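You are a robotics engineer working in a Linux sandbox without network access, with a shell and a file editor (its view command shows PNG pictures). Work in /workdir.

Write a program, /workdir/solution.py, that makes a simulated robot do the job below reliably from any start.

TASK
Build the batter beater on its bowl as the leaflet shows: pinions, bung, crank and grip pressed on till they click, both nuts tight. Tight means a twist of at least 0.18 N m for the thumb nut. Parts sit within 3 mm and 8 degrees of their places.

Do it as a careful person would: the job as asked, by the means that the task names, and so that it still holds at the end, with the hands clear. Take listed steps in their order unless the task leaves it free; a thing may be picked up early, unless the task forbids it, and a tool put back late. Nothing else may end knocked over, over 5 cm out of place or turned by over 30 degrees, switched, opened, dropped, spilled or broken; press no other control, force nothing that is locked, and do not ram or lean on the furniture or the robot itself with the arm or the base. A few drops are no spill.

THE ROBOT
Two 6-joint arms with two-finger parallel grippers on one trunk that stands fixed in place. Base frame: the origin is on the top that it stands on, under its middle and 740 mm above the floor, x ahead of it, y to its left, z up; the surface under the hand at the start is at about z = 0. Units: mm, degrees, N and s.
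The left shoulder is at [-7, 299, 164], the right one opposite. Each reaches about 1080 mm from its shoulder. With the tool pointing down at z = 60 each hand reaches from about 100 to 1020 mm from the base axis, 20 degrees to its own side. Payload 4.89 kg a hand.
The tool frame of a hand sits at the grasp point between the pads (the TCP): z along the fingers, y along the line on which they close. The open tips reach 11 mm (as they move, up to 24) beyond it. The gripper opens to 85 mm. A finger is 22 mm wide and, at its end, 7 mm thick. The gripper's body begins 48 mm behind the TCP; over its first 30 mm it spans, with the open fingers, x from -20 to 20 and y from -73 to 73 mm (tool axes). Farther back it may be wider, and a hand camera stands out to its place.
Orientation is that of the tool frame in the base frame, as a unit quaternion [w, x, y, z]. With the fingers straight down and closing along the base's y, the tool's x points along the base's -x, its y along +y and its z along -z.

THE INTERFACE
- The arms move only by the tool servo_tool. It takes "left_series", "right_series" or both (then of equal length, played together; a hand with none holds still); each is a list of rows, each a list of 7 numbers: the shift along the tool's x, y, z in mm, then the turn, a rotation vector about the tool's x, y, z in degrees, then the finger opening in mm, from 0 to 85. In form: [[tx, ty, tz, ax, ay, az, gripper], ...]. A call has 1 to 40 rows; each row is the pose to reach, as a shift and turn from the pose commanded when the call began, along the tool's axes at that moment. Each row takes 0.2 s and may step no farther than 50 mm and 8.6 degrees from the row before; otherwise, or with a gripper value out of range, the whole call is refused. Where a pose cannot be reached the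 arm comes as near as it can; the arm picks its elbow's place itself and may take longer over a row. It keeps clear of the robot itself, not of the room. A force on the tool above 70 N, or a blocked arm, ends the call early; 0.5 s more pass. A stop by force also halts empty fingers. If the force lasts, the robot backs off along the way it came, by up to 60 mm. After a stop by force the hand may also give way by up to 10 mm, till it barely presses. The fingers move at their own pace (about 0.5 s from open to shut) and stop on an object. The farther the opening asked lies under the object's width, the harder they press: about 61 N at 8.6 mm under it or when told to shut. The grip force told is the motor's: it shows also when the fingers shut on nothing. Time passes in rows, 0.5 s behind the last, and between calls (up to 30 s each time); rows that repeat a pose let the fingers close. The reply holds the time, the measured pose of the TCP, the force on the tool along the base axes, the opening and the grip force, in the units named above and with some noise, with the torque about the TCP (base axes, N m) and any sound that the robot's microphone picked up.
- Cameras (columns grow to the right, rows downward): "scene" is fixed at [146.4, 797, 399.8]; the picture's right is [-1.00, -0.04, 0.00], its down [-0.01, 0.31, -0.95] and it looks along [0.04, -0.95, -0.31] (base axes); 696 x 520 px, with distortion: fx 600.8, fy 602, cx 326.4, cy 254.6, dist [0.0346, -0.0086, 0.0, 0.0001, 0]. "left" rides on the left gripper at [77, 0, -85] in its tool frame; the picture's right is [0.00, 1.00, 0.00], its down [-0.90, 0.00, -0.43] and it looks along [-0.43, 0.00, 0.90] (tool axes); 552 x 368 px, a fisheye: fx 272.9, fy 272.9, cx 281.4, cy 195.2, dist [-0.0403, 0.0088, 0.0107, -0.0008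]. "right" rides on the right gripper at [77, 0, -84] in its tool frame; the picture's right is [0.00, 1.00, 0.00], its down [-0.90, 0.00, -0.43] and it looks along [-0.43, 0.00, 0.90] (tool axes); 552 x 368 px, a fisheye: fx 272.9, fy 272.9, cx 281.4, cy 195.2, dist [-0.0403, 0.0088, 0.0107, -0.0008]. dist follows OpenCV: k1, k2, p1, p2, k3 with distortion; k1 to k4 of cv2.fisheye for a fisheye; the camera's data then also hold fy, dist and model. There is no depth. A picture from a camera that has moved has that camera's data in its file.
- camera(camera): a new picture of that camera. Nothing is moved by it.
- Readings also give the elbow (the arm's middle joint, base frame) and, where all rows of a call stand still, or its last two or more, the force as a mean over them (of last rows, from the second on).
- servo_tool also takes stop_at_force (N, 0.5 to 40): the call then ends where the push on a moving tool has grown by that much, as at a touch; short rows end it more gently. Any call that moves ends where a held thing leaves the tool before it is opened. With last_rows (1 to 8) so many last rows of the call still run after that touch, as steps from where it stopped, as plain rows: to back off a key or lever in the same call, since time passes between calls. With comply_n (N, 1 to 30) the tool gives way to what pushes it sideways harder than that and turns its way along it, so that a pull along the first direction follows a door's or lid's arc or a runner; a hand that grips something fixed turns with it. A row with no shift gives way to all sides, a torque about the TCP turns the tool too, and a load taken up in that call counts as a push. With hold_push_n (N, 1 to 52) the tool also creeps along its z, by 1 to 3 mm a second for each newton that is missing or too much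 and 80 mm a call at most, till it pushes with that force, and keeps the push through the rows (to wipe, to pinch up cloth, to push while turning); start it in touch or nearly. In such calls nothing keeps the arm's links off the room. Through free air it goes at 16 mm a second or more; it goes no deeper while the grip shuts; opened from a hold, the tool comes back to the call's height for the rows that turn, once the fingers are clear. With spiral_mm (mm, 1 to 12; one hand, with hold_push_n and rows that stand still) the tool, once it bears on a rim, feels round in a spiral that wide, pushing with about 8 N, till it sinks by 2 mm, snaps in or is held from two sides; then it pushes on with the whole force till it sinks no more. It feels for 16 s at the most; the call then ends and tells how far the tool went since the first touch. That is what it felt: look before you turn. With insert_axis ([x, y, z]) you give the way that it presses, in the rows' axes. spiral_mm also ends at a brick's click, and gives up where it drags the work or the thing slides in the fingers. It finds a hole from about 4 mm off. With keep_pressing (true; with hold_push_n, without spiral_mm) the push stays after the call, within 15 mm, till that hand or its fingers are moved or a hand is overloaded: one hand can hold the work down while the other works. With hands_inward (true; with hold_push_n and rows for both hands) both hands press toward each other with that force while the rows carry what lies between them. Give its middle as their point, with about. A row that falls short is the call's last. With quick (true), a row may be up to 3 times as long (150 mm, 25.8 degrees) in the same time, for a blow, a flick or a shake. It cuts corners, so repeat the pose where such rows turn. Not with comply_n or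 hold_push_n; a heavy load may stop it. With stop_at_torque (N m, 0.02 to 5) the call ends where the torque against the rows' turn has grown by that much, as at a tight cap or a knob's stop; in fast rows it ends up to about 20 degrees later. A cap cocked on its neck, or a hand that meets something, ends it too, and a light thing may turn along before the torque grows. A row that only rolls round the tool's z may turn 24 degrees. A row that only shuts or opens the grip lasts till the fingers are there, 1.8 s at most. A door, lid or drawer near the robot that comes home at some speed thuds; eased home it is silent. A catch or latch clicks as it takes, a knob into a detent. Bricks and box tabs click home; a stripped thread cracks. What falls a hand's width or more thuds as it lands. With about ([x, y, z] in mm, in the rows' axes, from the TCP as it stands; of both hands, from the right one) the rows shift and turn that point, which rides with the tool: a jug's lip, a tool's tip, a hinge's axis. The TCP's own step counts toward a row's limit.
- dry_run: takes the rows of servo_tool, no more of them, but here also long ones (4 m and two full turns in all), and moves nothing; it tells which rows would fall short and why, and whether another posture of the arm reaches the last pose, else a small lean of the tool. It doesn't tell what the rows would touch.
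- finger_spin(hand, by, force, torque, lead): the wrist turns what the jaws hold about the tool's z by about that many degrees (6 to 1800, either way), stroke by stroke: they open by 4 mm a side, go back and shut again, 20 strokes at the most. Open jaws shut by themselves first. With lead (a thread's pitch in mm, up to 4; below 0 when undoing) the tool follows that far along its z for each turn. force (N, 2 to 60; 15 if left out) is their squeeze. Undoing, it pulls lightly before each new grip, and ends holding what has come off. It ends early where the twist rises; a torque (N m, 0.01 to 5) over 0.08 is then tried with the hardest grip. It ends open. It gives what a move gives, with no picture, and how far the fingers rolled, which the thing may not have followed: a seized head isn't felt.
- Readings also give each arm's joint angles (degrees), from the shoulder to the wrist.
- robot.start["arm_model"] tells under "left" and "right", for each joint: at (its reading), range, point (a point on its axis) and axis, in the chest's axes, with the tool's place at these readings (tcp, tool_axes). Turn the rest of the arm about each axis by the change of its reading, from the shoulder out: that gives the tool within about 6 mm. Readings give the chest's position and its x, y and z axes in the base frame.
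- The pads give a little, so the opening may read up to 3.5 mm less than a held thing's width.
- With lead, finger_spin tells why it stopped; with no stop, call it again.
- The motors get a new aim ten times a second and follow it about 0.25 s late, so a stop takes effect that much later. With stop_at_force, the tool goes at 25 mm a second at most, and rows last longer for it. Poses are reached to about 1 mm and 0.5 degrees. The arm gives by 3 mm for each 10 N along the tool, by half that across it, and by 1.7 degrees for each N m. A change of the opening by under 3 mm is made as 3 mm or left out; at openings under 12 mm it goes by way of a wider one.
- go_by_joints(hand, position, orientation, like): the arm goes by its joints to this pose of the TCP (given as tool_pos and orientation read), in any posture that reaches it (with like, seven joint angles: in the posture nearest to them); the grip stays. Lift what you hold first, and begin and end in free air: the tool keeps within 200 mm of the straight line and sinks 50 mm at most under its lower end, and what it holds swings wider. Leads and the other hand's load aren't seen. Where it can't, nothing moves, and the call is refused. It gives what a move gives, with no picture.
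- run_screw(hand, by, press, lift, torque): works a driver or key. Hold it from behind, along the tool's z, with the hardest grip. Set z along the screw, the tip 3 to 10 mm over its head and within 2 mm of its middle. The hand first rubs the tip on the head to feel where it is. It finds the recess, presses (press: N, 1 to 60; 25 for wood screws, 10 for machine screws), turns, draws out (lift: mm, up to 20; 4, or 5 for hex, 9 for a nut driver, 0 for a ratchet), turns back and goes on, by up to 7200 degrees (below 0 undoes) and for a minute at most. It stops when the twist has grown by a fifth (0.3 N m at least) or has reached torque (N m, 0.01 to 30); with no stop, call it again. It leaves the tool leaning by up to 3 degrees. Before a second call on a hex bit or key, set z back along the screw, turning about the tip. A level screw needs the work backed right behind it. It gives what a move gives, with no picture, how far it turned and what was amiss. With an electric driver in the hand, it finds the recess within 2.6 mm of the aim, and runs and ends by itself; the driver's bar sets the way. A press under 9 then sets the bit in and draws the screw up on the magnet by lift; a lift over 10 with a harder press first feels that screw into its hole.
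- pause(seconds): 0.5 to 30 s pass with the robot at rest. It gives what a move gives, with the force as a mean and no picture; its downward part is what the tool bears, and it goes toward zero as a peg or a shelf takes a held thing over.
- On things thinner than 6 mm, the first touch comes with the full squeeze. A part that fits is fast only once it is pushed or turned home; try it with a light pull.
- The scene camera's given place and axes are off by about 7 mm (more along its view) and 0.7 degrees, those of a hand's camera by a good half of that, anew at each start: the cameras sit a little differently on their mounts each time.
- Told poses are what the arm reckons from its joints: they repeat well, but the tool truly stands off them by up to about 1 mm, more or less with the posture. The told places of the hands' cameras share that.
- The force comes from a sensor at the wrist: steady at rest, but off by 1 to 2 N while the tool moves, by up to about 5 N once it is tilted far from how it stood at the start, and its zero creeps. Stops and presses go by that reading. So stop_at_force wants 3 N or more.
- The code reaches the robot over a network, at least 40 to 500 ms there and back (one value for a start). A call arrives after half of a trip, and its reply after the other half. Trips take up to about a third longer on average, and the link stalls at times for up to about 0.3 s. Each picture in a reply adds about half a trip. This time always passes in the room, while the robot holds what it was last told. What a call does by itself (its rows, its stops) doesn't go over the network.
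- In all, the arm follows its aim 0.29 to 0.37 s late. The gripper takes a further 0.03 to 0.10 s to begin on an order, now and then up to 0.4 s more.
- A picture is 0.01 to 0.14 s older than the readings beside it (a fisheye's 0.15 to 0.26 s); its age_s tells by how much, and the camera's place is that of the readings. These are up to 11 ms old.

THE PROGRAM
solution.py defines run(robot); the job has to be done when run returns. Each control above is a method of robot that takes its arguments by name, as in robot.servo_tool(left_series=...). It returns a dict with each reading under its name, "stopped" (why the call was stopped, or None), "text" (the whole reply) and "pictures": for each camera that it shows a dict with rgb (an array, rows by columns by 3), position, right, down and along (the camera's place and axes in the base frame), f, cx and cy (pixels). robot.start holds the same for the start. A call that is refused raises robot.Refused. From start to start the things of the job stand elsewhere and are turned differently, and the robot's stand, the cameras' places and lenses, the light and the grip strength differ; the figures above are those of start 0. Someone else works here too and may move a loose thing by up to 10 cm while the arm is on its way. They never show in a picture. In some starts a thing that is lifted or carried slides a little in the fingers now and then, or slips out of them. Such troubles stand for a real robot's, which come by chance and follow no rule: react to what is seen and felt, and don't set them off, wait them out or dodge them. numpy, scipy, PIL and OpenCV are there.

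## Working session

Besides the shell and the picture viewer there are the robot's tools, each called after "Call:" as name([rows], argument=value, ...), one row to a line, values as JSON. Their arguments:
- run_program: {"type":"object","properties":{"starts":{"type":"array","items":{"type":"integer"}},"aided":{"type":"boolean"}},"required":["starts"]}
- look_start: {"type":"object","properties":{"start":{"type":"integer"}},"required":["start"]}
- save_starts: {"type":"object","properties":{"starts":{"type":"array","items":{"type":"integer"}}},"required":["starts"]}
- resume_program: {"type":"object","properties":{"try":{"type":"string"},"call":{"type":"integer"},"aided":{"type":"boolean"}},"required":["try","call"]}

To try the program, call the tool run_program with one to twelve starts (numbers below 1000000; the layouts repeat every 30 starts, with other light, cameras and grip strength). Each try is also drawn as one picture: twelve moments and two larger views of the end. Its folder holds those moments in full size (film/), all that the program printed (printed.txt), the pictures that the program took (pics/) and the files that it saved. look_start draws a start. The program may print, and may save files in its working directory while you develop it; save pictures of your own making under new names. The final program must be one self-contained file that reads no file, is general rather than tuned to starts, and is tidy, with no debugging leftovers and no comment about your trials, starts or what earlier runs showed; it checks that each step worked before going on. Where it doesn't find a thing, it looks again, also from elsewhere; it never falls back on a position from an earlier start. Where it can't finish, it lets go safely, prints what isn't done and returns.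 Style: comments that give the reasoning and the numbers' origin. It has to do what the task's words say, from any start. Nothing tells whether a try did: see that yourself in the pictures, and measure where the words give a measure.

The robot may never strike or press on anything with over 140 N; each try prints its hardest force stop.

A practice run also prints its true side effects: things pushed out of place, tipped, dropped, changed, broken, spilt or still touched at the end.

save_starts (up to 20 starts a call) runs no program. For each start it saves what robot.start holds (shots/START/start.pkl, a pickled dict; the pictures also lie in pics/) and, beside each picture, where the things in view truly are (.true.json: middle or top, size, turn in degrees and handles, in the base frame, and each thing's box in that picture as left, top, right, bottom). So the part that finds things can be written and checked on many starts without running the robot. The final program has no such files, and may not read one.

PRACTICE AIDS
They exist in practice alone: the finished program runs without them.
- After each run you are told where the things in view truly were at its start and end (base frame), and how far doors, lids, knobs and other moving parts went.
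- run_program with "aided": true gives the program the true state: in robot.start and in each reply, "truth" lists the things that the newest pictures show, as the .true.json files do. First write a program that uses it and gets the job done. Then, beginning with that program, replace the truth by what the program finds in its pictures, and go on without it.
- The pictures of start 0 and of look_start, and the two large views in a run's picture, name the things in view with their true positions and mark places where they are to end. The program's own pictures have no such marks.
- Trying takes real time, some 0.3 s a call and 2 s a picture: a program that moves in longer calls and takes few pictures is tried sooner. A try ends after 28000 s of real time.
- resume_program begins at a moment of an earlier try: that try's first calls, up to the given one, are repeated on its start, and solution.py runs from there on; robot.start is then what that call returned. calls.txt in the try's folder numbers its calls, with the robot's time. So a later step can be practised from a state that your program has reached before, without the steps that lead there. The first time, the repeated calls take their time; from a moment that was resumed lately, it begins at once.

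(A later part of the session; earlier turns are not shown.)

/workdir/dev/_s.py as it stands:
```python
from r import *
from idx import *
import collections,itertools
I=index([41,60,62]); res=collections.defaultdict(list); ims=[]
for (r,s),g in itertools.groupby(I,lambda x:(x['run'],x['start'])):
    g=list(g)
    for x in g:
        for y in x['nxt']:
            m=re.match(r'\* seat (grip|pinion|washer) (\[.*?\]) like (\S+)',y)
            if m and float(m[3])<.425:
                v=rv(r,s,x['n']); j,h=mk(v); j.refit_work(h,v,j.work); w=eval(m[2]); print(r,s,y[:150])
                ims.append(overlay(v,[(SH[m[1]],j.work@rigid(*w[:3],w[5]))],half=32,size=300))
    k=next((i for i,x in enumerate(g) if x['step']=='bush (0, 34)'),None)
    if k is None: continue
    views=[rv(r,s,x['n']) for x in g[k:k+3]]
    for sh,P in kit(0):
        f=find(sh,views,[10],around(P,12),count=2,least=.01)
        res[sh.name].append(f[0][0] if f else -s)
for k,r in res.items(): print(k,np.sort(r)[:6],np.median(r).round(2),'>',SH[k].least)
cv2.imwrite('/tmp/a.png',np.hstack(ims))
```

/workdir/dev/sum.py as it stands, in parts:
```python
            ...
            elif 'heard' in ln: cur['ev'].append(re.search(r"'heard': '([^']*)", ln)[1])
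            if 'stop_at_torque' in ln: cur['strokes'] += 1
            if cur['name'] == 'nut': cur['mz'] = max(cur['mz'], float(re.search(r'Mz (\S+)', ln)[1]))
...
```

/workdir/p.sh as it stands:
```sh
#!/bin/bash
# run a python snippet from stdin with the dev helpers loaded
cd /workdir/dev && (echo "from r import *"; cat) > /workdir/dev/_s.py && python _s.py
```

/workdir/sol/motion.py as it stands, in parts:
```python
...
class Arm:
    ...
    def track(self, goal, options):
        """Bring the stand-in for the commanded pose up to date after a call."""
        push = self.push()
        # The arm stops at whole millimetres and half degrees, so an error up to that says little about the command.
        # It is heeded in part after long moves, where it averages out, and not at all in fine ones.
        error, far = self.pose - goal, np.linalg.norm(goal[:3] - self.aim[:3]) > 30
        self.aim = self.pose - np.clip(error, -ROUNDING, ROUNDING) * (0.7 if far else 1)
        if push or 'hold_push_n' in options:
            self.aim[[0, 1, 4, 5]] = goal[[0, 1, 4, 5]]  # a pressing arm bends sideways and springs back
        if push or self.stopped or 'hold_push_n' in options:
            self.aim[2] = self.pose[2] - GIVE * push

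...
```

```bash
cd /workdir && awk '/==== bridge/{c++} c>=3' runs/063_start88/log.txt | grep -v "pic p\|'opening': 60" | cut -c1-200; ./p.sh <<'E'
ims=[cv2.resize(np.clip(rv(63,88,n).rgb,0,255).astype(np.uint8),None,fx=1.6,fy=1.6,interpolation=cv2.INTER_CUBIC) for n in (95,98)]
cv2.imwrite('/workdir/m.png',np.hstack(ims)[...,::-1])
E
```

```text
==== bridge (0, 0) t=803 #410
* survey bridge [226.2, 233.0, 10.0] 88 t0
-- take
  dry every row is in reach
* grasp [87.6 -0. ] at [226. 233.  36.]
  l 827s #419 [226.5, 233.0, 105.8, 87.6, 0.1, -0.1] err [0.3, -0.0, 0.3, -0.0, 0.1, -0.1] F [0.0, 0.1, 0.2] Mz -0.03 gap 42.0 0.0 {'opening': 42}  
  l 831s #421 [226.7, 233.5, 43.9, 87.6, 0.1, 0.1] err [0.6, 0.2, 8.4, -0.1, 0.1, 0.1] F [0.2, -0.1, 1.6] Mz -0.02 gap 42.0 0.0 {'stop_at_force': 5} {'stopped in row 1': 'force'} STOP
  l 833s #422 [226.3, 233.6, 89.5, 87.6, 0.1, -0.1] err [0.0, 0.2, 0.6] F [0.2, -0.6, -0.2] Mz -0.04 gap 42.0 0.0   
PRINT Trying again: the fingers met something on their way down.
==== bridge (0, 0) t=833 #422
* survey bridge [226.3, 233.0, 10.0] 88 t0
-- take
  dry  14: the arm would meet the robot's body; short by 11.0 mm and 0.0 deg
  dry  14: the arm would meet the robot's body; short by 11.0 mm and 0.0 deg
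  dry  14: the arm would meet the robot's body; short by 11.0 mm and 0.0 deg
  dry  14: the arm would meet the robot's body; short by 11.0 mm and 0.0 deg
  dry every row is in reach
* grasp [87.6  5. ] at [226. 231.  35.]
  l 866s #436 [225.8, 230.6, 105.2, 87.6, 5.1, 0.0] err [-0.4, -0.3, -0.2, 0.0, 0.1, 0.0] F [0.2, 0.0, -0.1] Mz -0.03 gap 42.0 0.0 {'opening': 42}  
  l 870s #438 [226.6, 230.6, 43.0, 87.6, 5.2, 0.1] err [0.6, -0.6, 7.6, -0.1, 0.2, 0.1] F [0.8, -0.6, 0.8] Mz -0.03 gap 42.0 0.0 {'stop_at_force': 5} {'stopped in row 1': 'force'} STOP
  l 872s #439 [226.1, 230.8, 88.0, 87.6, 5.1, -0.1] err [-0.1, -0.2, 0.0] F [0.0, -0.3, -0.3] Mz -0.04 gap 42.0 0.0   
PRINT Trying again: the fingers met something on their way down.
==== bridge (0, 0) t=872 #439
* survey bridge [226.3, 232.9, 10.0] 88 t0
-- take
  dry  14: the arm would meet the robot's body; short by 11.0 mm and 0.0 deg
  dry  14: the arm would meet the robot's body; short by 11.0 mm and 0.0 deg
  dry  14: the arm would meet the robot's body; short by 11.0 mm and 0.0 deg
  dry  14: the arm would meet the robot's body; short by 11.0 mm and 0.0 deg
  dry every row is in reach
* grasp [-92.4  -5. ] at [226. 231.  35.]
  l 898s #452 [226.4, 230.5, 105.4, -92.4, -5.1, 0.1] err [0.1, -0.3, -0.0, -0.0, -0.1, 0.1] F [-0.1, -0.1, 0.2] Mz -0.01 gap 42.0 0.1 {'opening': 42}  
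  l 903s #454 [226.8, 230.3, 42.8, -92.4, -5.1, -0.0] err [0.5, 0.0, 7.4, -0.0, -0.1, -0.0] F [0.9, -0.7, 0.7] Mz -0.02 gap 42.0 0.1 {'stop_at_force': 5} {'stopped in row 1': 'force'} STOP
  l 905s #455 [226.8, 230.0, 88.2, -92.4, -5.0, 0.1] err [0.3, -0.3, 0.4] F [-0.1, -0.1, 0.2] Mz -0.04 gap 42.0 0.1   
PRINT Trying again: the fingers met something on their way down.
==== bridge (0, 0) t=905 #455
* survey bridge [226.2, 233.0, 10.0] 88 t0
-- take
  dry  14: the arm would meet the robot's body; short by 11.0 mm and 0.0 deg
  dry  14: the arm would meet the robot's body; short by 11.0 mm and 0.0 deg
  dry  14: the arm would meet the robot's body; short by 11.0 mm and 0.0 deg
  dry  14: the arm would meet the robot's body; short by 11.0 mm and 0.0 deg
  dry  18: the arm would meet the robot's body; short by 11.0 mm and 0.0 deg
  dry  12: the arm would meet the robot's body; short by 6.0 mm and 0.0 degr
  dry  12: the arm would meet the robot's body; short by 6.0 mm and 0.0 degr
  dry  12: the arm would meet the robot's body; short by 6.0 mm and 0.0 degr
  dry  12: the arm would meet the robot's body; short by 6.0 mm and 0.0 degr
  dry every row is in reach
* grasp [87.6 10. ] at [226. 229.  35.]
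  l 936s #473 [226.3, 229.3, 105.2, 87.6, 10.1, -0.1] err [0.3, 0.5, 0.1, -0.0, 0.1, -0.1] F [-0.1, -0.7, 0.2] Mz -0.02 gap 42.0 0.1 {'opening': 42}  
  l 941s #475 [226.4, 228.8, 41.9, 87.6, 10.1, -0.0] err [0.3, 0.0, 6.8, -0.0, 0.1, -0.0] F [0.9, -0.8, 1.5] Mz -0.01 gap 42.0 0.1 {'stop_at_force': 5} {'stopped in row 1': 'force'} STOP
  l 942s #476 [226.2, 228.8, 86.9, 87.6, 10.0, -0.0] err [0.0, 0.0, 0.0] F [0.3, -0.3, -0.8] Mz -0.04 gap 42.0 0.1   
PRINT Trying again: the fingers met something on their way down.
==== bridge (0, 0) t=942 #476
* survey bridge [226.2, 233.1, 10.0] 88 t0
-- take
  dry  14: the arm would meet the robot's body; short by 11.0 mm and 0.0 deg
  dry  14: the arm would meet the robot's body; short by 11.0 mm and 0.0 deg
  dry  14: the arm would meet the robot's body; short by 11.0 mm and 0.0 deg
  dry  14: the arm would meet the robot's body; short by 11.0 mm and 0.0 deg
  dry  18: the arm would meet the robot's body; short by 11.0 mm and 0.0 deg
  dry  12: the arm would meet the robot's body; short by 8.0 mm and 0.0 degr
  dry  12: the arm would meet the robot's body; short by 8.0 mm and 0.0 degr
  dry  12: the arm would meet the robot's body; short by 8.0 mm and 0.0 degr
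  dry  12: the arm would meet the robot's body; short by 8.0 mm and 0.0 degr
  dry every row is in reach
* grasp [-92.4 -10. ] at [226. 229.  35.]
  l 973s #494 [225.3, 229.3, 104.8, -92.4, -10.1, -0.2] err [-0.7, 0.4, -0.3, 0.0, -0.1, -0.2] F [0.0, -0.1, -0.1] Mz -0.02 gap 42.0 0.1 {'opening': 42}  
  l 978s #496 [226.9, 228.0, 41.4, -92.4, -10.1, -0.3] err [0.6, 0.1, 6.3, -0.0, -0.1, -0.3] F [1.0, -0.8, 0.6] Mz -0.01 gap 42.0 0.1 {'stop_at_force': 5} {'stopped in row 1': 'force'} STOP
  l 979s #497 [226.2, 228.1, 87.0, -92.4, -10.0, -0.1] err [-0.3, 0.2, 0.6] F [-0.5, -0.1, -0.5] Mz -0.05 gap 42.0 0.0   
PRINT Trying again: the fingers met something on their way down.
==== bridge (0, 0) t=979 #497
* survey bridge [226.2, 232.9, 10.0] 88 t0
-- take
  dry  14: the arm would meet the robot's body; short by 11.0 mm and 0.0 deg
  dry  14: the arm would meet the robot's body; short by 11.0 mm and 0.0 deg
  dry  14: the arm would meet the robot's body; short by 11.0 mm and 0.0 deg
  dry  14: the arm would meet the robot's body; short by 11.0 mm and 0.0 deg
  dry  18: the arm would meet the robot's body; short by 11.0 mm and 0.0 deg
  dry  12: the arm would meet the robot's body; short by 6.0 mm and 0.0 degr
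  dry  12: the arm would meet the robot's body; short by 6.0 mm and 0.0 degr
  dry  12: the arm would meet the robot's body; short by 6.0 mm and 0.0 degr
  dry  12: the arm would meet the robot's body; short by 6.0 mm and 0.0 degr
  dry  16: the arm would meet the robot's body; short by 6.0 mm and 0.0 degr
  no way
  dry  14: the arm would meet the robot's body; short by 11.0 mm and 0.0 deg
  dry  14: the arm would meet the robot's body; short by 11.0 mm and 0.0 deg
  dry  14: the arm would meet the robot's body; short by 11.0 mm and 0.0 deg
  dry  14: the arm would meet the robot's body; short by 11.0 mm and 0.0 deg
  dry  18: the arm would meet the robot's body; short by 11.0 mm and 0.0 deg
  dry  12: the arm would meet the robot's body; short by 6.0 mm and 0.0 degr
  dry  12: the arm would meet the robot's body; short by 6.0 mm and 0.0 degr
  dry  12: the arm would meet the robot's body; short by 6.0 mm and 0.0 degr
  dry  12: the arm would meet the robot's body; short by 6.0 mm and 0.0 degr
  dry  16: the arm would meet the robot's body; short by 6.0 mm and 0.0 degr
  no way
-- rescue
  no way
  no way
  dry  15: the arm would meet the robot's body; short by 4.0 mm and 0.0 degr
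  dry every row is in reach
* grasp [-92.4 -15. ] at [226. 230.  37.]
  dry every row is in reach
* grasp [-120.  -15.] at [399. 158.  27.]
  l 1009s #527 [226.0, 229.7, 106.9, -92.5, -14.7, -0.2] err [-0.1, -0.8, -0.5, -0.1, 0.3, -0.2] F [-0.3, -0.1, -0.5] Mz -0.01 gap 36.0 0.0 {'opening': np.float64(36.0)}  
  l 1014s #529 [226.6, 229.2, 37.4, -92.3, -15.0, 0.1] err [0.3, -0.6, 0.0, 0.1, -0.0, 0.1] F [0.1, -1.0, 0.3] Mz 0.01 gap 36.0 0.1 {'stop_at_force': 5} {'stopped in row 1': 'force'} STOP
  l 1016s #530 [226.2, 229.6, 83.0, -92.3, -15.0, 0.2] err [-0.2, 0.0, 0.6] F [-0.2, -0.2, -0.3] Mz -0.02 gap 36.0 0.0   
  l 1017s #531 [225.8, 228.9, 259.9, -92.3, -14.9, 0.3] err [-0.5, -0.7, -0.1] F [0.1, -0.3, -0.3] Mz -0.04 gap 36.0 0.1   
  r 1019s #532 [-129.0, -241.5, 680.0, 90.0, -0.0, -0.2] err [0.5, -0.1, -0.1] F [0.2, 0.3, 0.1] Mz 0.02 gap 27.6 0.0   
PRINT Stopped: the fingers met something on their way down. Not done: bridge, thumb nut, thumb nut, crank, grip
```

View /workdir/m.png

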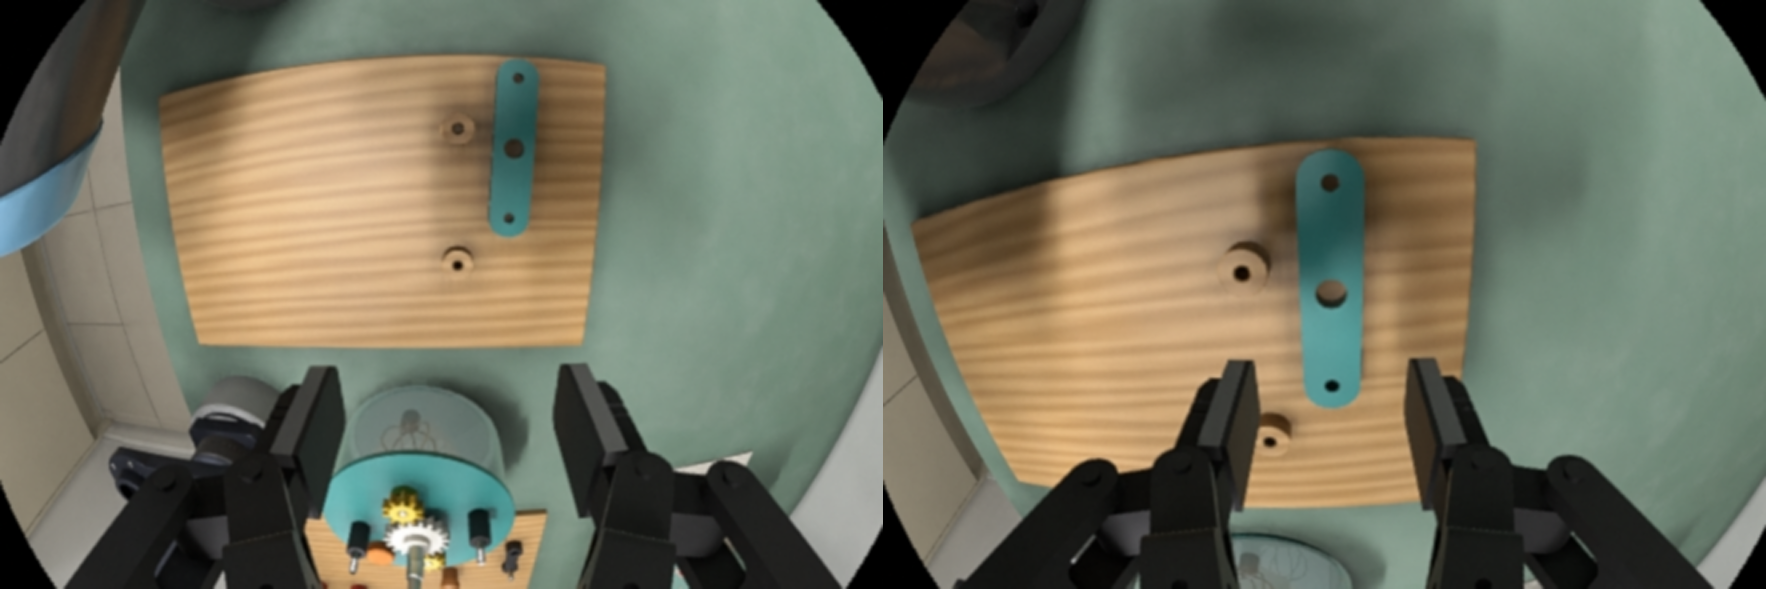

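```bash
cd /workdir && python dev/sum.py 63; awk '/==== thumb nut/{c++} c>=1' runs/063_start93/log.txt | grep -v "^  l \|^  lined\|pic p\|dry" | cut -c1-170
```

```text
063_start86 grip 50 | whisk:1 | whisk:3 | deck:2 | bush:2 | bush:2 p | bung:1 snap45 | washer:1 | gear:1 | pinion:1 snap35 | pinion:1 snap35 | post:1 | post:1 | bridge:1 | nut:1 13x0.28 p | nut:1 13x0.32 p | crank:1 snap35 | grip:1 snap20
063_start87 grip 56 | whisk:1 | whisk:1 | deck:2 | bush:2 | bush:2 p | bung:1 snap45 | washer:2 | gear:1 | pinion:1 snap35 | pinion:1 snap35 | post:2 | post:2 | bridge:3 | nut:1 13x0.27 p | nut:1 13x0.29 p | crank:1 snap20 | grip:1 snap20
063_start88 grip 61 | whisk:1 | whisk:1 | deck:2 | bush:2 p | bush:2 | bung:3 snap35 | washer:28 !the washer did not go on. | washer:3 | gear:1 | pinion:1 snap35 | pinion:1 snap20 | post:1 | post:1 | bridge:0 !the fingers met something on their way down. | bridge:0 !the fingers met something on their way down. | bridge:0 !the fingers met something on their way down. | bridge:0 p !the fingers met something on their way down. | bridge:0 p !the fingers met something on their way down. | bridge:0 p !the fingers met something on their way down. | bridge:0 p !the fingers met something on their way down. | bridge:0 p p !Stopped: the fingers met something on their way down. Not do
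063_start89 grip 54 | whisk:1 lost | whisk:1 | deck:2 | bush:2 p | bush:0 thud !the bush slipped out. | bush:5 p p p p p p | bung:1 snap45 | washer:7 | gear:1 | pinion:2 snap35 | pinion:1 snap35 | post:1 | post:2 | bridge:2 | nut:28 p !the thumb nut did not go on. | nut:2 13x0.29 p | nut:1 13x0.31 p | crank:1 snap20 | grip:1 snap35
063_start90 grip 55 | whisk:1 lost | whisk:1 | deck:0 !the deck slipped out. | deck:2 | bush:2 | bush:0 p thud !the bush slipped out. | bush:0 !Stopped: no bush was found. Not done: bush, bung, washer, dr
063_start91 grip 63 | whisk:1 | whisk:1 | deck:2 | bush:2 p | bush:2 | bung:1 snap20 | washer:4 | gear:1 | pinion:1 snap20 | pinion:1 snap35 | post:2 | post:2 | bridge:1 | nut:1 13x0.29 p | nut:1 13x0.3 p | crank:1 snap20 | grip:1 snap35
063_start92 grip 52 | whisk:1 lost | whisk:1 | deck:2 | bush:2 p | bush:2 | bung:7 snap45 | washer:2 | gear:1 | pinion:1 snap20 | pinion:1 snap35 | post:2 | post:2 | bridge:1 | nut:1 13x0.31 p | nut:1 13x0.33 p | crank:2 snap35 | grip:1 snap35
063_start93 grip 63 | whisk:1 | whisk:1 | deck:2 | bush:2 | bush:2 p | bung:1 snap45 | washer:2 | gear:2 | pinion:2 snap35 | pinion:0 !the pinion was not between the fingers. | pinion:2 snap35 | post:2 slid[0.0, 2.0]x0 | post:3 | bridge:1 | nut:28 p !the thumb nut did not go on. | nut:23 14x0.3 p | nut:0 p thud !the thumb nut slipped out. | nut:1 29x0.28 p !the fingers met something on their way to the thumb nut. | crank:0 !the crank slipped out. | crank:1 lost snap20 | grip:1 snap20
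063_start94 grip 53 | whisk:1 lost | whisk:1 | deck:2 | bush:2 | bush:3 p | bung:25 snap35 | washer:0 !the washer was not between the fingers. | washer:2 | gear:1 | pinion:1 snap35 | pinion:1 snap35 | post:1 | post:2 | bridge:1 | nut:1 13x0.3 | nut:1 13x0.31 | crank:1 snap20 | grip:1 snap20
063_start95 grip 48 | whisk:1 | whisk:1 | deck:2 | bush:2 p | bush:0 !the bush was not between the fingers. | bush:2 p | bung:1 snap35 | washer:2 | gear:1 | pinion:1 snap35 | pinion:1 snap35 | post:2 | post:8 | bridge:1 | nut:4 14x0.28 p | nut:1 13x0.31 p | crank:1 snap20 | grip:3 snap35
==== thumb nut (46, 0) t=630 #344
* survey thumb nut [4.6, -294.5, 10.0] 0 t0 | thumb nut [62.5, -294.4, 10.0] 0 t0 | crank [258.3, -178.0, 10.0] -0 t0 | grip [184.7, -236.5, 10.0] 0 t0
-- take
* grasp [-90.   5.] at [   5. -292.   38.]
-- approach
* held [1.14, 0.16, -26.86, 5.02, 0.0, -90.0] like 0.74
* work True [158.46, -19.01, 93.41, -0.23, 0.09, -17.23] like 0.66 []
* held [1.14, 0.29, -26.71, 5.02, 0.0, -90.0] like 0.72
* work True [158.47, -19.23, 93.73, -0.18, 0.12, -17.25] like 0.67 []
-- insert
PRINT Trying again: the thumb nut did not go on.
==== thumb nut (46, 0) t=757 #443
-- set_down
-- find_work
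-- search_work
* work True [158.29, -17.95, 93.35, -0.01, 0.09, -18.27] like 0.60 []
-- take
* grasp [-90.   5.] at [   5. -292.   38.]
-- approach
* held [0.54, 0.15, -24.47, 4.9, -0.01, -89.92] like 0.74
* work True [158.08, -18.33, 93.69, -0.15, 0.14, -18.42] like 0.68 []
* held [0.54, -0.09, -24.46, 4.9, -0.01, -89.92] like 0.72
* work True [158.02, -18.68, 93.76, -0.19, 0.1, -18.49] like 0.65 []
-- insert
* inserted thumb nut height 43.2 seat 41.5
* work True [158.47, -18.23, 93.77, -0.01, 0.05, -18.79] like 0.68 []
* seat thumb nut [46.06, 0.01, 41.53, -0.0, 0.0, 0.0] like 0.80 []
-- run_down
-- wring
* wrung True
==== thumb nut (-46, 0) t=999 #576
-- take
* grasp [-90.  10.] at [  63. -290.   38.]
-- approach
PRINT Trying again: the thumb nut slipped out.
==== thumb nut (-46, 0) t=1014 #599
* survey thumb nut [92.9, -106.3, 0.0] 0 t0 | crank [258.6, -178.2, 10.0] -1 t0 | grip [185.2, -236.5, 10.0] 0 t0
-- inspect thumb nut p117 [93.0, -106.0, 7.0] t0
* grasp [-58.5  -0. ] at [  93. -106.  137.]
* grasp [-135.   -0.] at [  93. -106.  137.]
* grasp [-211.5   -0. ] at [  93. -106.  137.]
* inspected p120 [93.0, -107.0, 7.0] t0 []
-- take
  no way
* grasp [-90. -10.] at [  93. -111.   28.]
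-- approach
* held [-0.75, -0.09, -26.13, -10.02, -0.04, -90.26] like 0.53
* work True [160.86, -17.73, 94.22, 0.06, -0.02, -19.69] like 0.56 []
* held [-0.75, -0.1, -26.88, -10.02, -0.04, -90.26] like 0.58
* work True [160.86, -17.79, 94.19, -0.04, -0.03, -19.82] like 0.62 []
-- insert
* inserted thumb nut height 40.3 seat 41.5
* work True [160.91, -16.94, 93.51, 0.12, 0.04, -19.82] like 0.65 []
* seat thumb nut [-46.16, 0.08, 38.74, 0.0, 0.0, -0.0] like 0.66 []
-- run_down
-- wring
* wrung False
-- run_down
-- wring
* wrung False
-- run_down
-- wring
* wrung False
-- run_down
-- wring
* wrung False
-- run_down
-- wring
* wrung False
-- run_down
-- wring
* wrung False
-- run_down
-- wring
* wrung False
-- run_down
* work True [161.34, -12.69, 93.32, -0.03, 0.15, -22.98] like 0.69 []
PRINT Trying again: the fingers met something on their way to the thumb nut.
-- run_down
-- wring
* wrung False
-- run_down
-- wring
* wrung False
-- run_down
-- wring
* wrung False
-- run_down
-- wring
* wrung False
-- run_down
-- wring
* wrung False
-- run_down
-- wring
* wrung False
-- run_down
-- wring
* wrung False
-- run_down
-- wring
* wrung False
-- run_down
-- wring
* wrung False
-- run_down
-- wring
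* wrung True
==== crank (0, 0) t=1732 #981
-- take
* grasp [-90.5  -0. ] at [ 259. -178.   36.]
-- approach
PRINT Trying again: the crank slipped out.
==== crank (0, 0) t=1744 #989
* survey crank [272.2, -176.2, 10.0] -25 t0 | grip [184.1, -236.7, 10.0] 0 t0
-- inspect crank p131 [262.0, -198.0, 22.0] t0
* grasp [-58.5  -0. ] at [ 262. -198.  107.]
* grasp [-135.   -0.] at [ 262. -198.  107.]
* grasp [-211.5   -0. ] at [ 262. -198.  107.]
* inspected p134 [262.0, -199.0, 22.0] t0 []
-- take
* grasp [-114.8   -0. ] at [ 272. -177.   36.]
-- approach
* held [-0.33, -0.18, -25.43, 0.29, -0.0, -90.52] like 0.66
* work False [161.34, -12.69, 93.32, -0.03, 0.15, -22.98] like 0.14 []
-- search_work
-- find_work
-- search_work
* work True [108.27, -53.34, 93.27, -0.14, 0.15, -111.13] like 0.70 []
* held [-0.33, 0.23, -25.52, 0.29, -0.0, -89.75] like 0.44
* work True [108.77, -53.47, 93.81, -0.11, 0.04, -111.51] like 0.65 []
* held [-0.33, 0.3, -25.71, 0.29, -0.0, -89.35] like 0.44
* work True [108.45, -53.37, 93.42, -0.13, 0.1, -111.4] like 0.64 []
-- insert
* inserted crank height 54.9 seat 52.5
* work True [108.87, -53.3, 93.71, -0.08, 0.05, -111.59] like 0.66 []
* seat crank [-0.08, -0.46, 53.46, 0.0, 0.0, -0.41] like 0.57 []
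-- press
==== grip (0, -48.3) t=1835 #1029
-- take
* grasp [-90.  -0.] at [ 184. -237.   48.]
-- approach
* held [0.27, 0.27, -37.9, -0.17, 0.0, -89.84] like 0.51
* work True [109.14, -53.44, 93.65, -0.15, 0.16, -111.84] like 0.64 []
* turned [-0.3, -0.24, 52.83, -1.3, 3.23, -0.84]
* held [0.27, 0.49, -38.02, -0.17, 0.0, -89.84] like 0.52
* work True [108.8, -53.18, 93.45, 0.01, 0.18, -111.5] like 0.65 []
-- insert
* inserted grip height 63.0 seat 61
* work True [108.83, -53.48, 93.22, -0.01, 0.24, -111.21] like 0.63 []
* seat grip [0.49, -48.0, 65.55, 0.0, 0.0, 0.0] like 0.57 []
-- press
* work True [108.88, -53.49, 93.62, -0.01, 0.34, -110.96] like 0.66 []
PRINT The batter beater is built.
```

View /workdir/runs/063_start93/film.png

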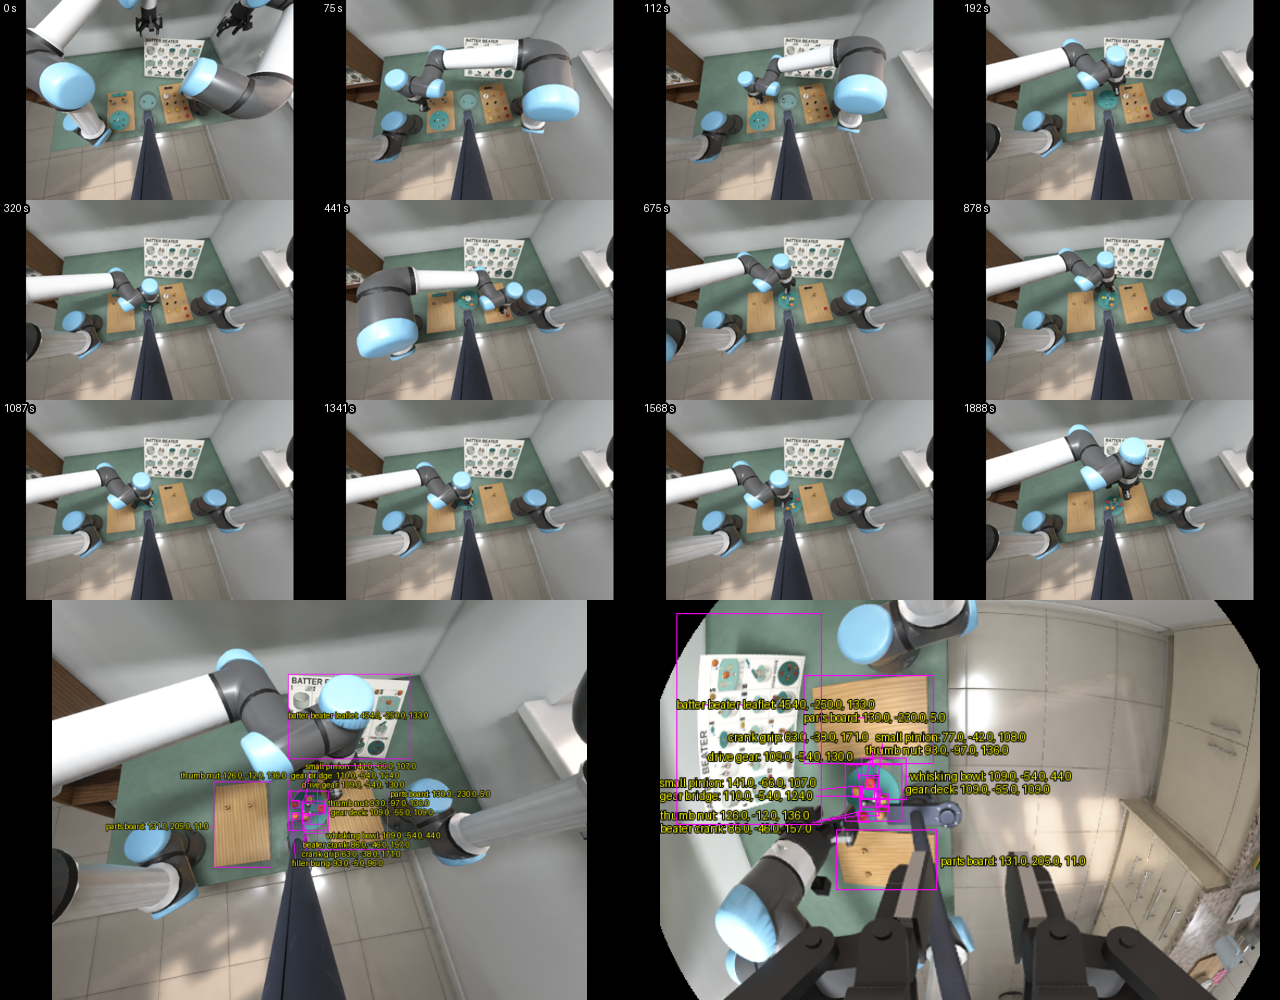

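```bash
cd /workdir && awk '/==== thumb nut/{c++} /==== crank/{exit} c>=4' runs/063_start93/log.txt | awk '/-- insert/{p=1} p' | sed "s/'hold_push_n'/hp/; s/'stop_at_torque'/sT/; s/'stop_at_force'/sF/; s/err \[[^]]*\] //; s/'stopped in row [0-9]*'//" | cut -c1-200 | awk 'NR<=75'
```

```text
-- insert
  l 1067s #626 [116.3, -5.7, 168.4, -109.5, -9.9, -0.1] F [-0.2, 0.5, -0.2] Mz 0.03 gap 25.5 63.2 {sF: 5}  
  lined [-46.   0.] miss [0.06 0.1 ] z 47.5
  l 1068s #627 [116.0, -5.9, 161.1, -109.5, -9.9, -0.1] F [-0.6, 1.6, 3.1] Mz 0.04 gap 25.5 62.3 {sF: 4}  
* inserted thumb nut height 40.3 seat 41.5
  l 1070s #628 [115.9, -5.6, 176.8, -109.5, -9.9, -0.1] F [-0.3, 0.7, -0.9] Mz 0.0 gap 33.7 0.0   
  l 1072s #629 [107.7, -29.0, 218.4, -109.5, 0.1, -0.2] F [-0.2, 0.9, -0.5] Mz 0.01 gap 33.7 0.1   
  pic p124 #630
* work True [160.91, -16.94, 93.51, 0.12, 0.04, -19.82] like 0.65 []
* seat thumb nut [-46.16, 0.08, 38.74, 0.0, 0.0, -0.0] like 0.66 []
-- run_down
  l 1076s #631 [117.6, -1.4, 183.0, -55.0, -0.1, -0.1] F [-0.2, 0.8, -0.3] Mz 0.01 gap 33.3 0.0 {'opening': 33.2}  
  l 1078s #632 [117.5, -1.3, 163.1, -55.0, -0.1, -0.1] F [-0.4, 1.2, -0.1] Mz 0.02 gap 33.3 0.1 {sF: 5}  
  l 1080s #633 [117.5, -1.3, 163.3, -55.0, -0.1, -0.1] F [-0.7, 0.9, -0.2] Mz 0.01 gap 25.2 62.8   
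  l 1083s #634 [118.0, -1.9, 162.8, -221.7, -0.0, 0.0] F [-1.8, -0.8, 7.1] Mz 0.04 gap 25.2 62.5 {hp: 7, sT: 0.1}  
  l 1087s #635 [117.2, -1.4, 162.5, -55.1, 0.1, 0.1] F [-0.1, 1.2, -0.1] Mz 0.0 gap 25.8 62.9   
  l 1090s #636 [117.6, -1.8, 162.0, -221.8, 0.0, -0.1] F [-1.9, -0.5, 6.9] Mz 0.03 gap 25.8 62.8 {hp: 7, sT: 0.1}  
  l 1094s #637 [117.9, -1.6, 162.1, -55.0, -0.2, 0.3] F [-1.0, 0.9, -0.3] Mz 0.01 gap 25.2 62.6   
  l 1097s #638 [118.0, -1.6, 161.5, -221.8, -0.1, -0.0] F [-0.6, 2.6, 7.8] Mz 0.03 gap 25.2 62.1 {hp: 7, sT: 0.1}  
  l 1101s #639 [117.8, -1.4, 162.0, -55.1, 0.0, 0.2] F [-0.9, 0.9, -0.1] Mz 0.01 gap 25.5 62.7   
  l 1104s #640 [117.9, -1.6, 161.5, -221.8, -0.0, 0.0] F [-1.2, 3.0, 7.7] Mz 0.03 gap 25.5 63.0 {hp: 7, sT: 0.1}  
  l 1109s #641 [117.9, -1.6, 161.4, -54.9, 0.1, 0.1] F [-0.2, 1.0, -0.2] Mz 0.0 gap 25.8 62.7   
  l 1112s #642 [117.9, -1.7, 161.0, -221.9, 0.1, -0.1] F [-1.1, 2.9, 7.5] Mz 0.04 gap 25.8 62.6 {hp: 7, sT: 0.1}  
  l 1116s #643 [117.8, -1.6, 160.7, -55.1, 0.0, 0.2] F [-0.4, 0.8, -0.1] Mz 0.03 gap 24.8 62.7   
  l 1119s #644 [117.8, -1.8, 160.1, -221.8, 0.1, 0.0] F [-0.5, 1.9, 5.2] Mz 0.02 gap 24.8 62.4 {hp: 7, sT: 0.1}  
  l 1123s #645 [117.7, -1.6, 159.9, -54.8, 0.1, -0.1] F [0.0, 1.1, -0.3] Mz 0.03 gap 25.8 62.5   
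  l 1126s #646 [118.0, -1.6, 159.4, -221.6, 0.1, -0.3] F [-1.8, 3.1, 8.1] Mz 0.03 gap 25.8 63.0 {hp: 7, sT: 0.1}  
  l 1130s #647 [117.8, -1.7, 159.9, -55.1, -0.0, 0.0] F [-0.3, 0.9, -0.4] Mz 0.01 gap 25.5 62.5   
  l 1133s #648 [117.9, -1.9, 159.5, -221.7, -0.0, -0.3] F [-1.1, 2.7, 7.4] Mz 0.03 gap 25.5 62.8 {hp: 7, sT: 0.1}  
  l 1137s #649 [117.8, -1.7, 159.4, -54.9, 0.3, 0.2] F [-0.4, 1.2, -0.6] Mz 0.03 gap 25.2 62.7   
  l 1140s #650 [118.0, -1.9, 159.0, -221.7, 0.2, 0.1] F [-0.5, 2.8, 7.5] Mz 0.04 gap 25.2 62.1 {hp: 7, sT: 0.1}  
  l 1144s #651 [117.9, -1.6, 159.0, -55.1, 0.3, 0.2] F [-0.4, 0.8, -0.2] Mz 0.04 gap 25.8 62.8   
  l 1146s #652 [118.1, -1.9, 158.6, -221.9, 0.1, -0.1] F [-1.0, 3.1, 7.8] Mz 0.03 gap 25.8 62.5 {hp: 7, sT: 0.1}  
  l 1151s #653 [117.8, -1.5, 158.6, -54.8, 0.2, 0.2] F [-0.6, 0.9, 0.0] Mz 0.01 gap 25.5 62.9   
  l 1154s #654 [118.0, -1.8, 158.1, -221.9, -0.0, 0.0] F [2.2, 2.5, 7.3] Mz 0.03 gap 25.5 62.8 {hp: 7, sT: 0.1}  
  l 1158s #655 [117.9, -1.6, 157.7, -54.9, 0.1, -0.1] F [-0.6, 0.9, -0.2] Mz 0.03 gap 25.2 62.9   
  l 1161s #656 [118.0, -1.8, 157.2, -221.9, 0.0, -0.1] F [-1.5, 2.9, 7.9] Mz 0.03 gap 25.2 62.4 {hp: 7, sT: 0.1}  
  l 1165s #657 [118.0, -1.4, 157.8, -54.9, -0.1, 0.2] F [-0.3, 0.4, -0.4] Mz 0.03 gap 25.8 62.9   
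  l 1170s #658 [118.1, -2.0, 157.4, -209.0, 0.1, 0.0] F [-0.2, -1.2, -0.7] Mz -0.13 gap 25.8 61.9 {hp: 7, sT: 0.1} {: 'the torque grew by the amount asked; the commanded pose is now the measured one'}
  l 1172s #659 [118.0, -2.1, 172.3, -208.2, -0.0, 0.0] F [0.0, 0.6, -0.9] Mz -0.02 gap 34.3 0.1   
-- wring
  l 1175s #660 [117.9, -1.6, 174.8, -54.8, -0.3, -0.0] F [0.2, 0.8, -0.8] Mz 0.0 gap 12.2 0.1   
  l 1177s #661 [117.8, -1.7, 166.8, -54.8, -0.3, -0.0] F [-0.1, 0.9, 0.3] Mz 0.02 gap 12.2 0.1 {sF: 4} {: 'force'} STOP
  l 1179s #662 [118.3, -2.9, 162.9, -54.7, 0.3, -0.1] F [-3.3, 2.4, 31.1] Mz 0.1 gap 15.6 28.0 {hp: 42}  
  l 1180s #663 [118.3, -3.1, 163.0, -59.4, 0.5, 0.0] F [-5.4, 6.6, 41.0] Mz 0.25 gap 15.6 25.6 {hp: 42}  
  l 1182s #664 [118.3, -3.4, 162.9, -64.4, 0.4, -0.0] F [-2.6, 8.0, 43.2] Mz 0.2 gap 15.6 26.6 {hp: 42}  
  l 1184s #665 [118.5, -3.4, 162.7, -69.6, 0.6, -0.0] F [-2.7, 5.3, 42.4] Mz 0.13 gap 16.0 27.3 {hp: 42}  
  l 1185s #666 [118.5, -3.8, 162.8, -74.6, 0.7, 0.1] F [-1.4, -2.8, 36.1] Mz -0.04 gap 16.0 27.5 {hp: 42}  
  l 1187s #667 [118.3, -4.2, 162.9, -79.7, 0.6, 0.0] F [-4.6, -0.9, 42.4] Mz 0.02 gap 16.0 27.3 {hp: 42}  
  l 1188s #668 [118.3, -4.7, 163.0, -84.7, 0.3, 0.1] F [-3.1, 3.2, 41.4] Mz 0.0 gap 15.6 26.0 {hp: 42}  
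  l 1190s #669 [118.0, -4.6, 163.0, -89.8, 0.6, 0.1] F [-1.2, -1.6, 37.0] Mz -0.07 gap 15.3 25.8 {hp: 42}  
  l 1192s #670 [118.0, -4.6, 163.0, -94.6, 0.6, 0.1] F [-5.5, 3.3, 46.4] Mz 0.08 gap 15.3 25.5 {hp: 42}  
  l 1193s #671 [118.2, -4.7, 163.0, -99.7, 0.6, 0.1] F [-7.2, 0.1, 41.9] Mz 0.1 gap 15.6 26.0 {hp: 42}  
  l 1195s #672 [118.0, -4.5, 162.9, -104.7, 0.5, 0.1] F [-6.6, 4.5, 43.5] Mz -0.03 gap 16.0 26.7 {hp: 42}  
  l 1197s #673 [118.2, -1.2, 177.9, -104.8, 0.2, -0.1] F [-0.5, 0.9, -0.2] Mz -0.01 gap 23.5 0.0   
* wrung False
-- run_down
  l 1200s #674 [117.5, -1.8, 177.0, -55.2, -0.2, 0.3] F [-0.6, 0.7, 0.0] Mz 0.02 gap 33.7 0.0 {'opening': 33.2}  
  l 1201s #675 [117.7, -1.9, 157.2, -55.2, -0.0, 0.3] F [-0.3, 0.8, 0.1] Mz 0.0 gap 33.7 0.1 {sF: 5}  
  l 1204s #676 [117.7, -2.1, 157.4, -54.8, -0.0, 0.3] F [0.1, 0.3, 0.3] Mz -0.01 gap 24.8 62.4   
  l 1204s #677 [117.9, -2.2, 157.4, -56.8, 0.0, 0.2] F [-0.2, -0.2, -0.1] Mz -0.12 gap 24.8 62.6 {hp: 7, sT: 0.1} {: 'the torque grew by the amount asked; the commanded pose is now the measured one'} 
  l 1206s #678 [118.0, -2.3, 172.4, -56.1, -0.0, 0.3] F [-0.2, 0.9, -0.9] Mz 0.01 gap 33.7 0.1   
-- wring
  l 1208s #679 [117.8, -2.2, 174.7, -54.9, -0.1, 0.2] F [-0.5, 0.6, -0.6] Mz 0.0 gap 11.6 0.2   
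  l 1210s #680 [117.9, -2.2, 166.7, -54.9, -0.1, 0.2] F [-0.4, 0.3, 0.1] Mz 0.02 gap 11.6 0.1 {sF: 4} {: 'force'} STOP
  l 1212s #681 [117.5, -2.7, 165.9, -54.9, 0.0, 0.2] F [-5.0, 9.7, 40.7] Mz 0.05 gap 12.2 4.0 {hp: 42}  
  l 1213s #682 [118.2, -2.6, 166.0, -59.3, 0.6, 0.2] F [-5.0, 7.7, 41.0] Mz 0.1 gap 12.2 4.4 {hp: 42}  
  l 1215s #683 [118.1, -3.6, 166.3, -64.5, 0.1, 0.2] F [-3.0, 7.1, 42.9] Mz 0.13 gap 11.9 3.4 {hp: 42}  
  l 1217s #684 [118.2, -4.1, 166.3, -69.6, 0.5, 0.3] F [-2.9, 3.7, 41.5] Mz 0.11 gap 11.9 2.6 {hp: 42}  
  l 1218s #685 [118.0, -4.5, 166.4, -74.4, 0.4, 0.2] F [-3.4, 4.1, 42.7] Mz 0.08 gap 12.2 3.5 {hp: 42}  
  l 1220s #686 [117.9, -4.9, 166.4, -79.5, 0.5, 0.4] F [-3.8, 5.7, 44.6] Mz 0.02 gap 12.2 2.8 {hp: 42}  
  l 1221s #687 [118.1, -5.3, 166.5, -84.7, 0.7, 0.1] F [-2.9, -4.4, 35.2] Mz 0.1 gap 12.2 2.7 {hp: 42}  
  l 1223s #688 [118.3, -5.9, 166.4, -89.8, 0.3, -0.0] F [-5.5, 0.3, 45.2] Mz 0.05 gap 12.2 3.2 {hp: 42}  
  l 1224s #689 [117.8, -5.9, 166.4, -94.6, 0.4, 0.1] F [-8.0, -1.1, 47.0] Mz 0.14 gap 12.2 3.0 {hp: 42}  
  l 1226s #690 [117.5, -6.7, 166.4, -99.7, 0.2, 0.1] F [-6.8, -5.6, 39.6] Mz 0.09 gap 11.9 2.4 {hp: 42}  
```

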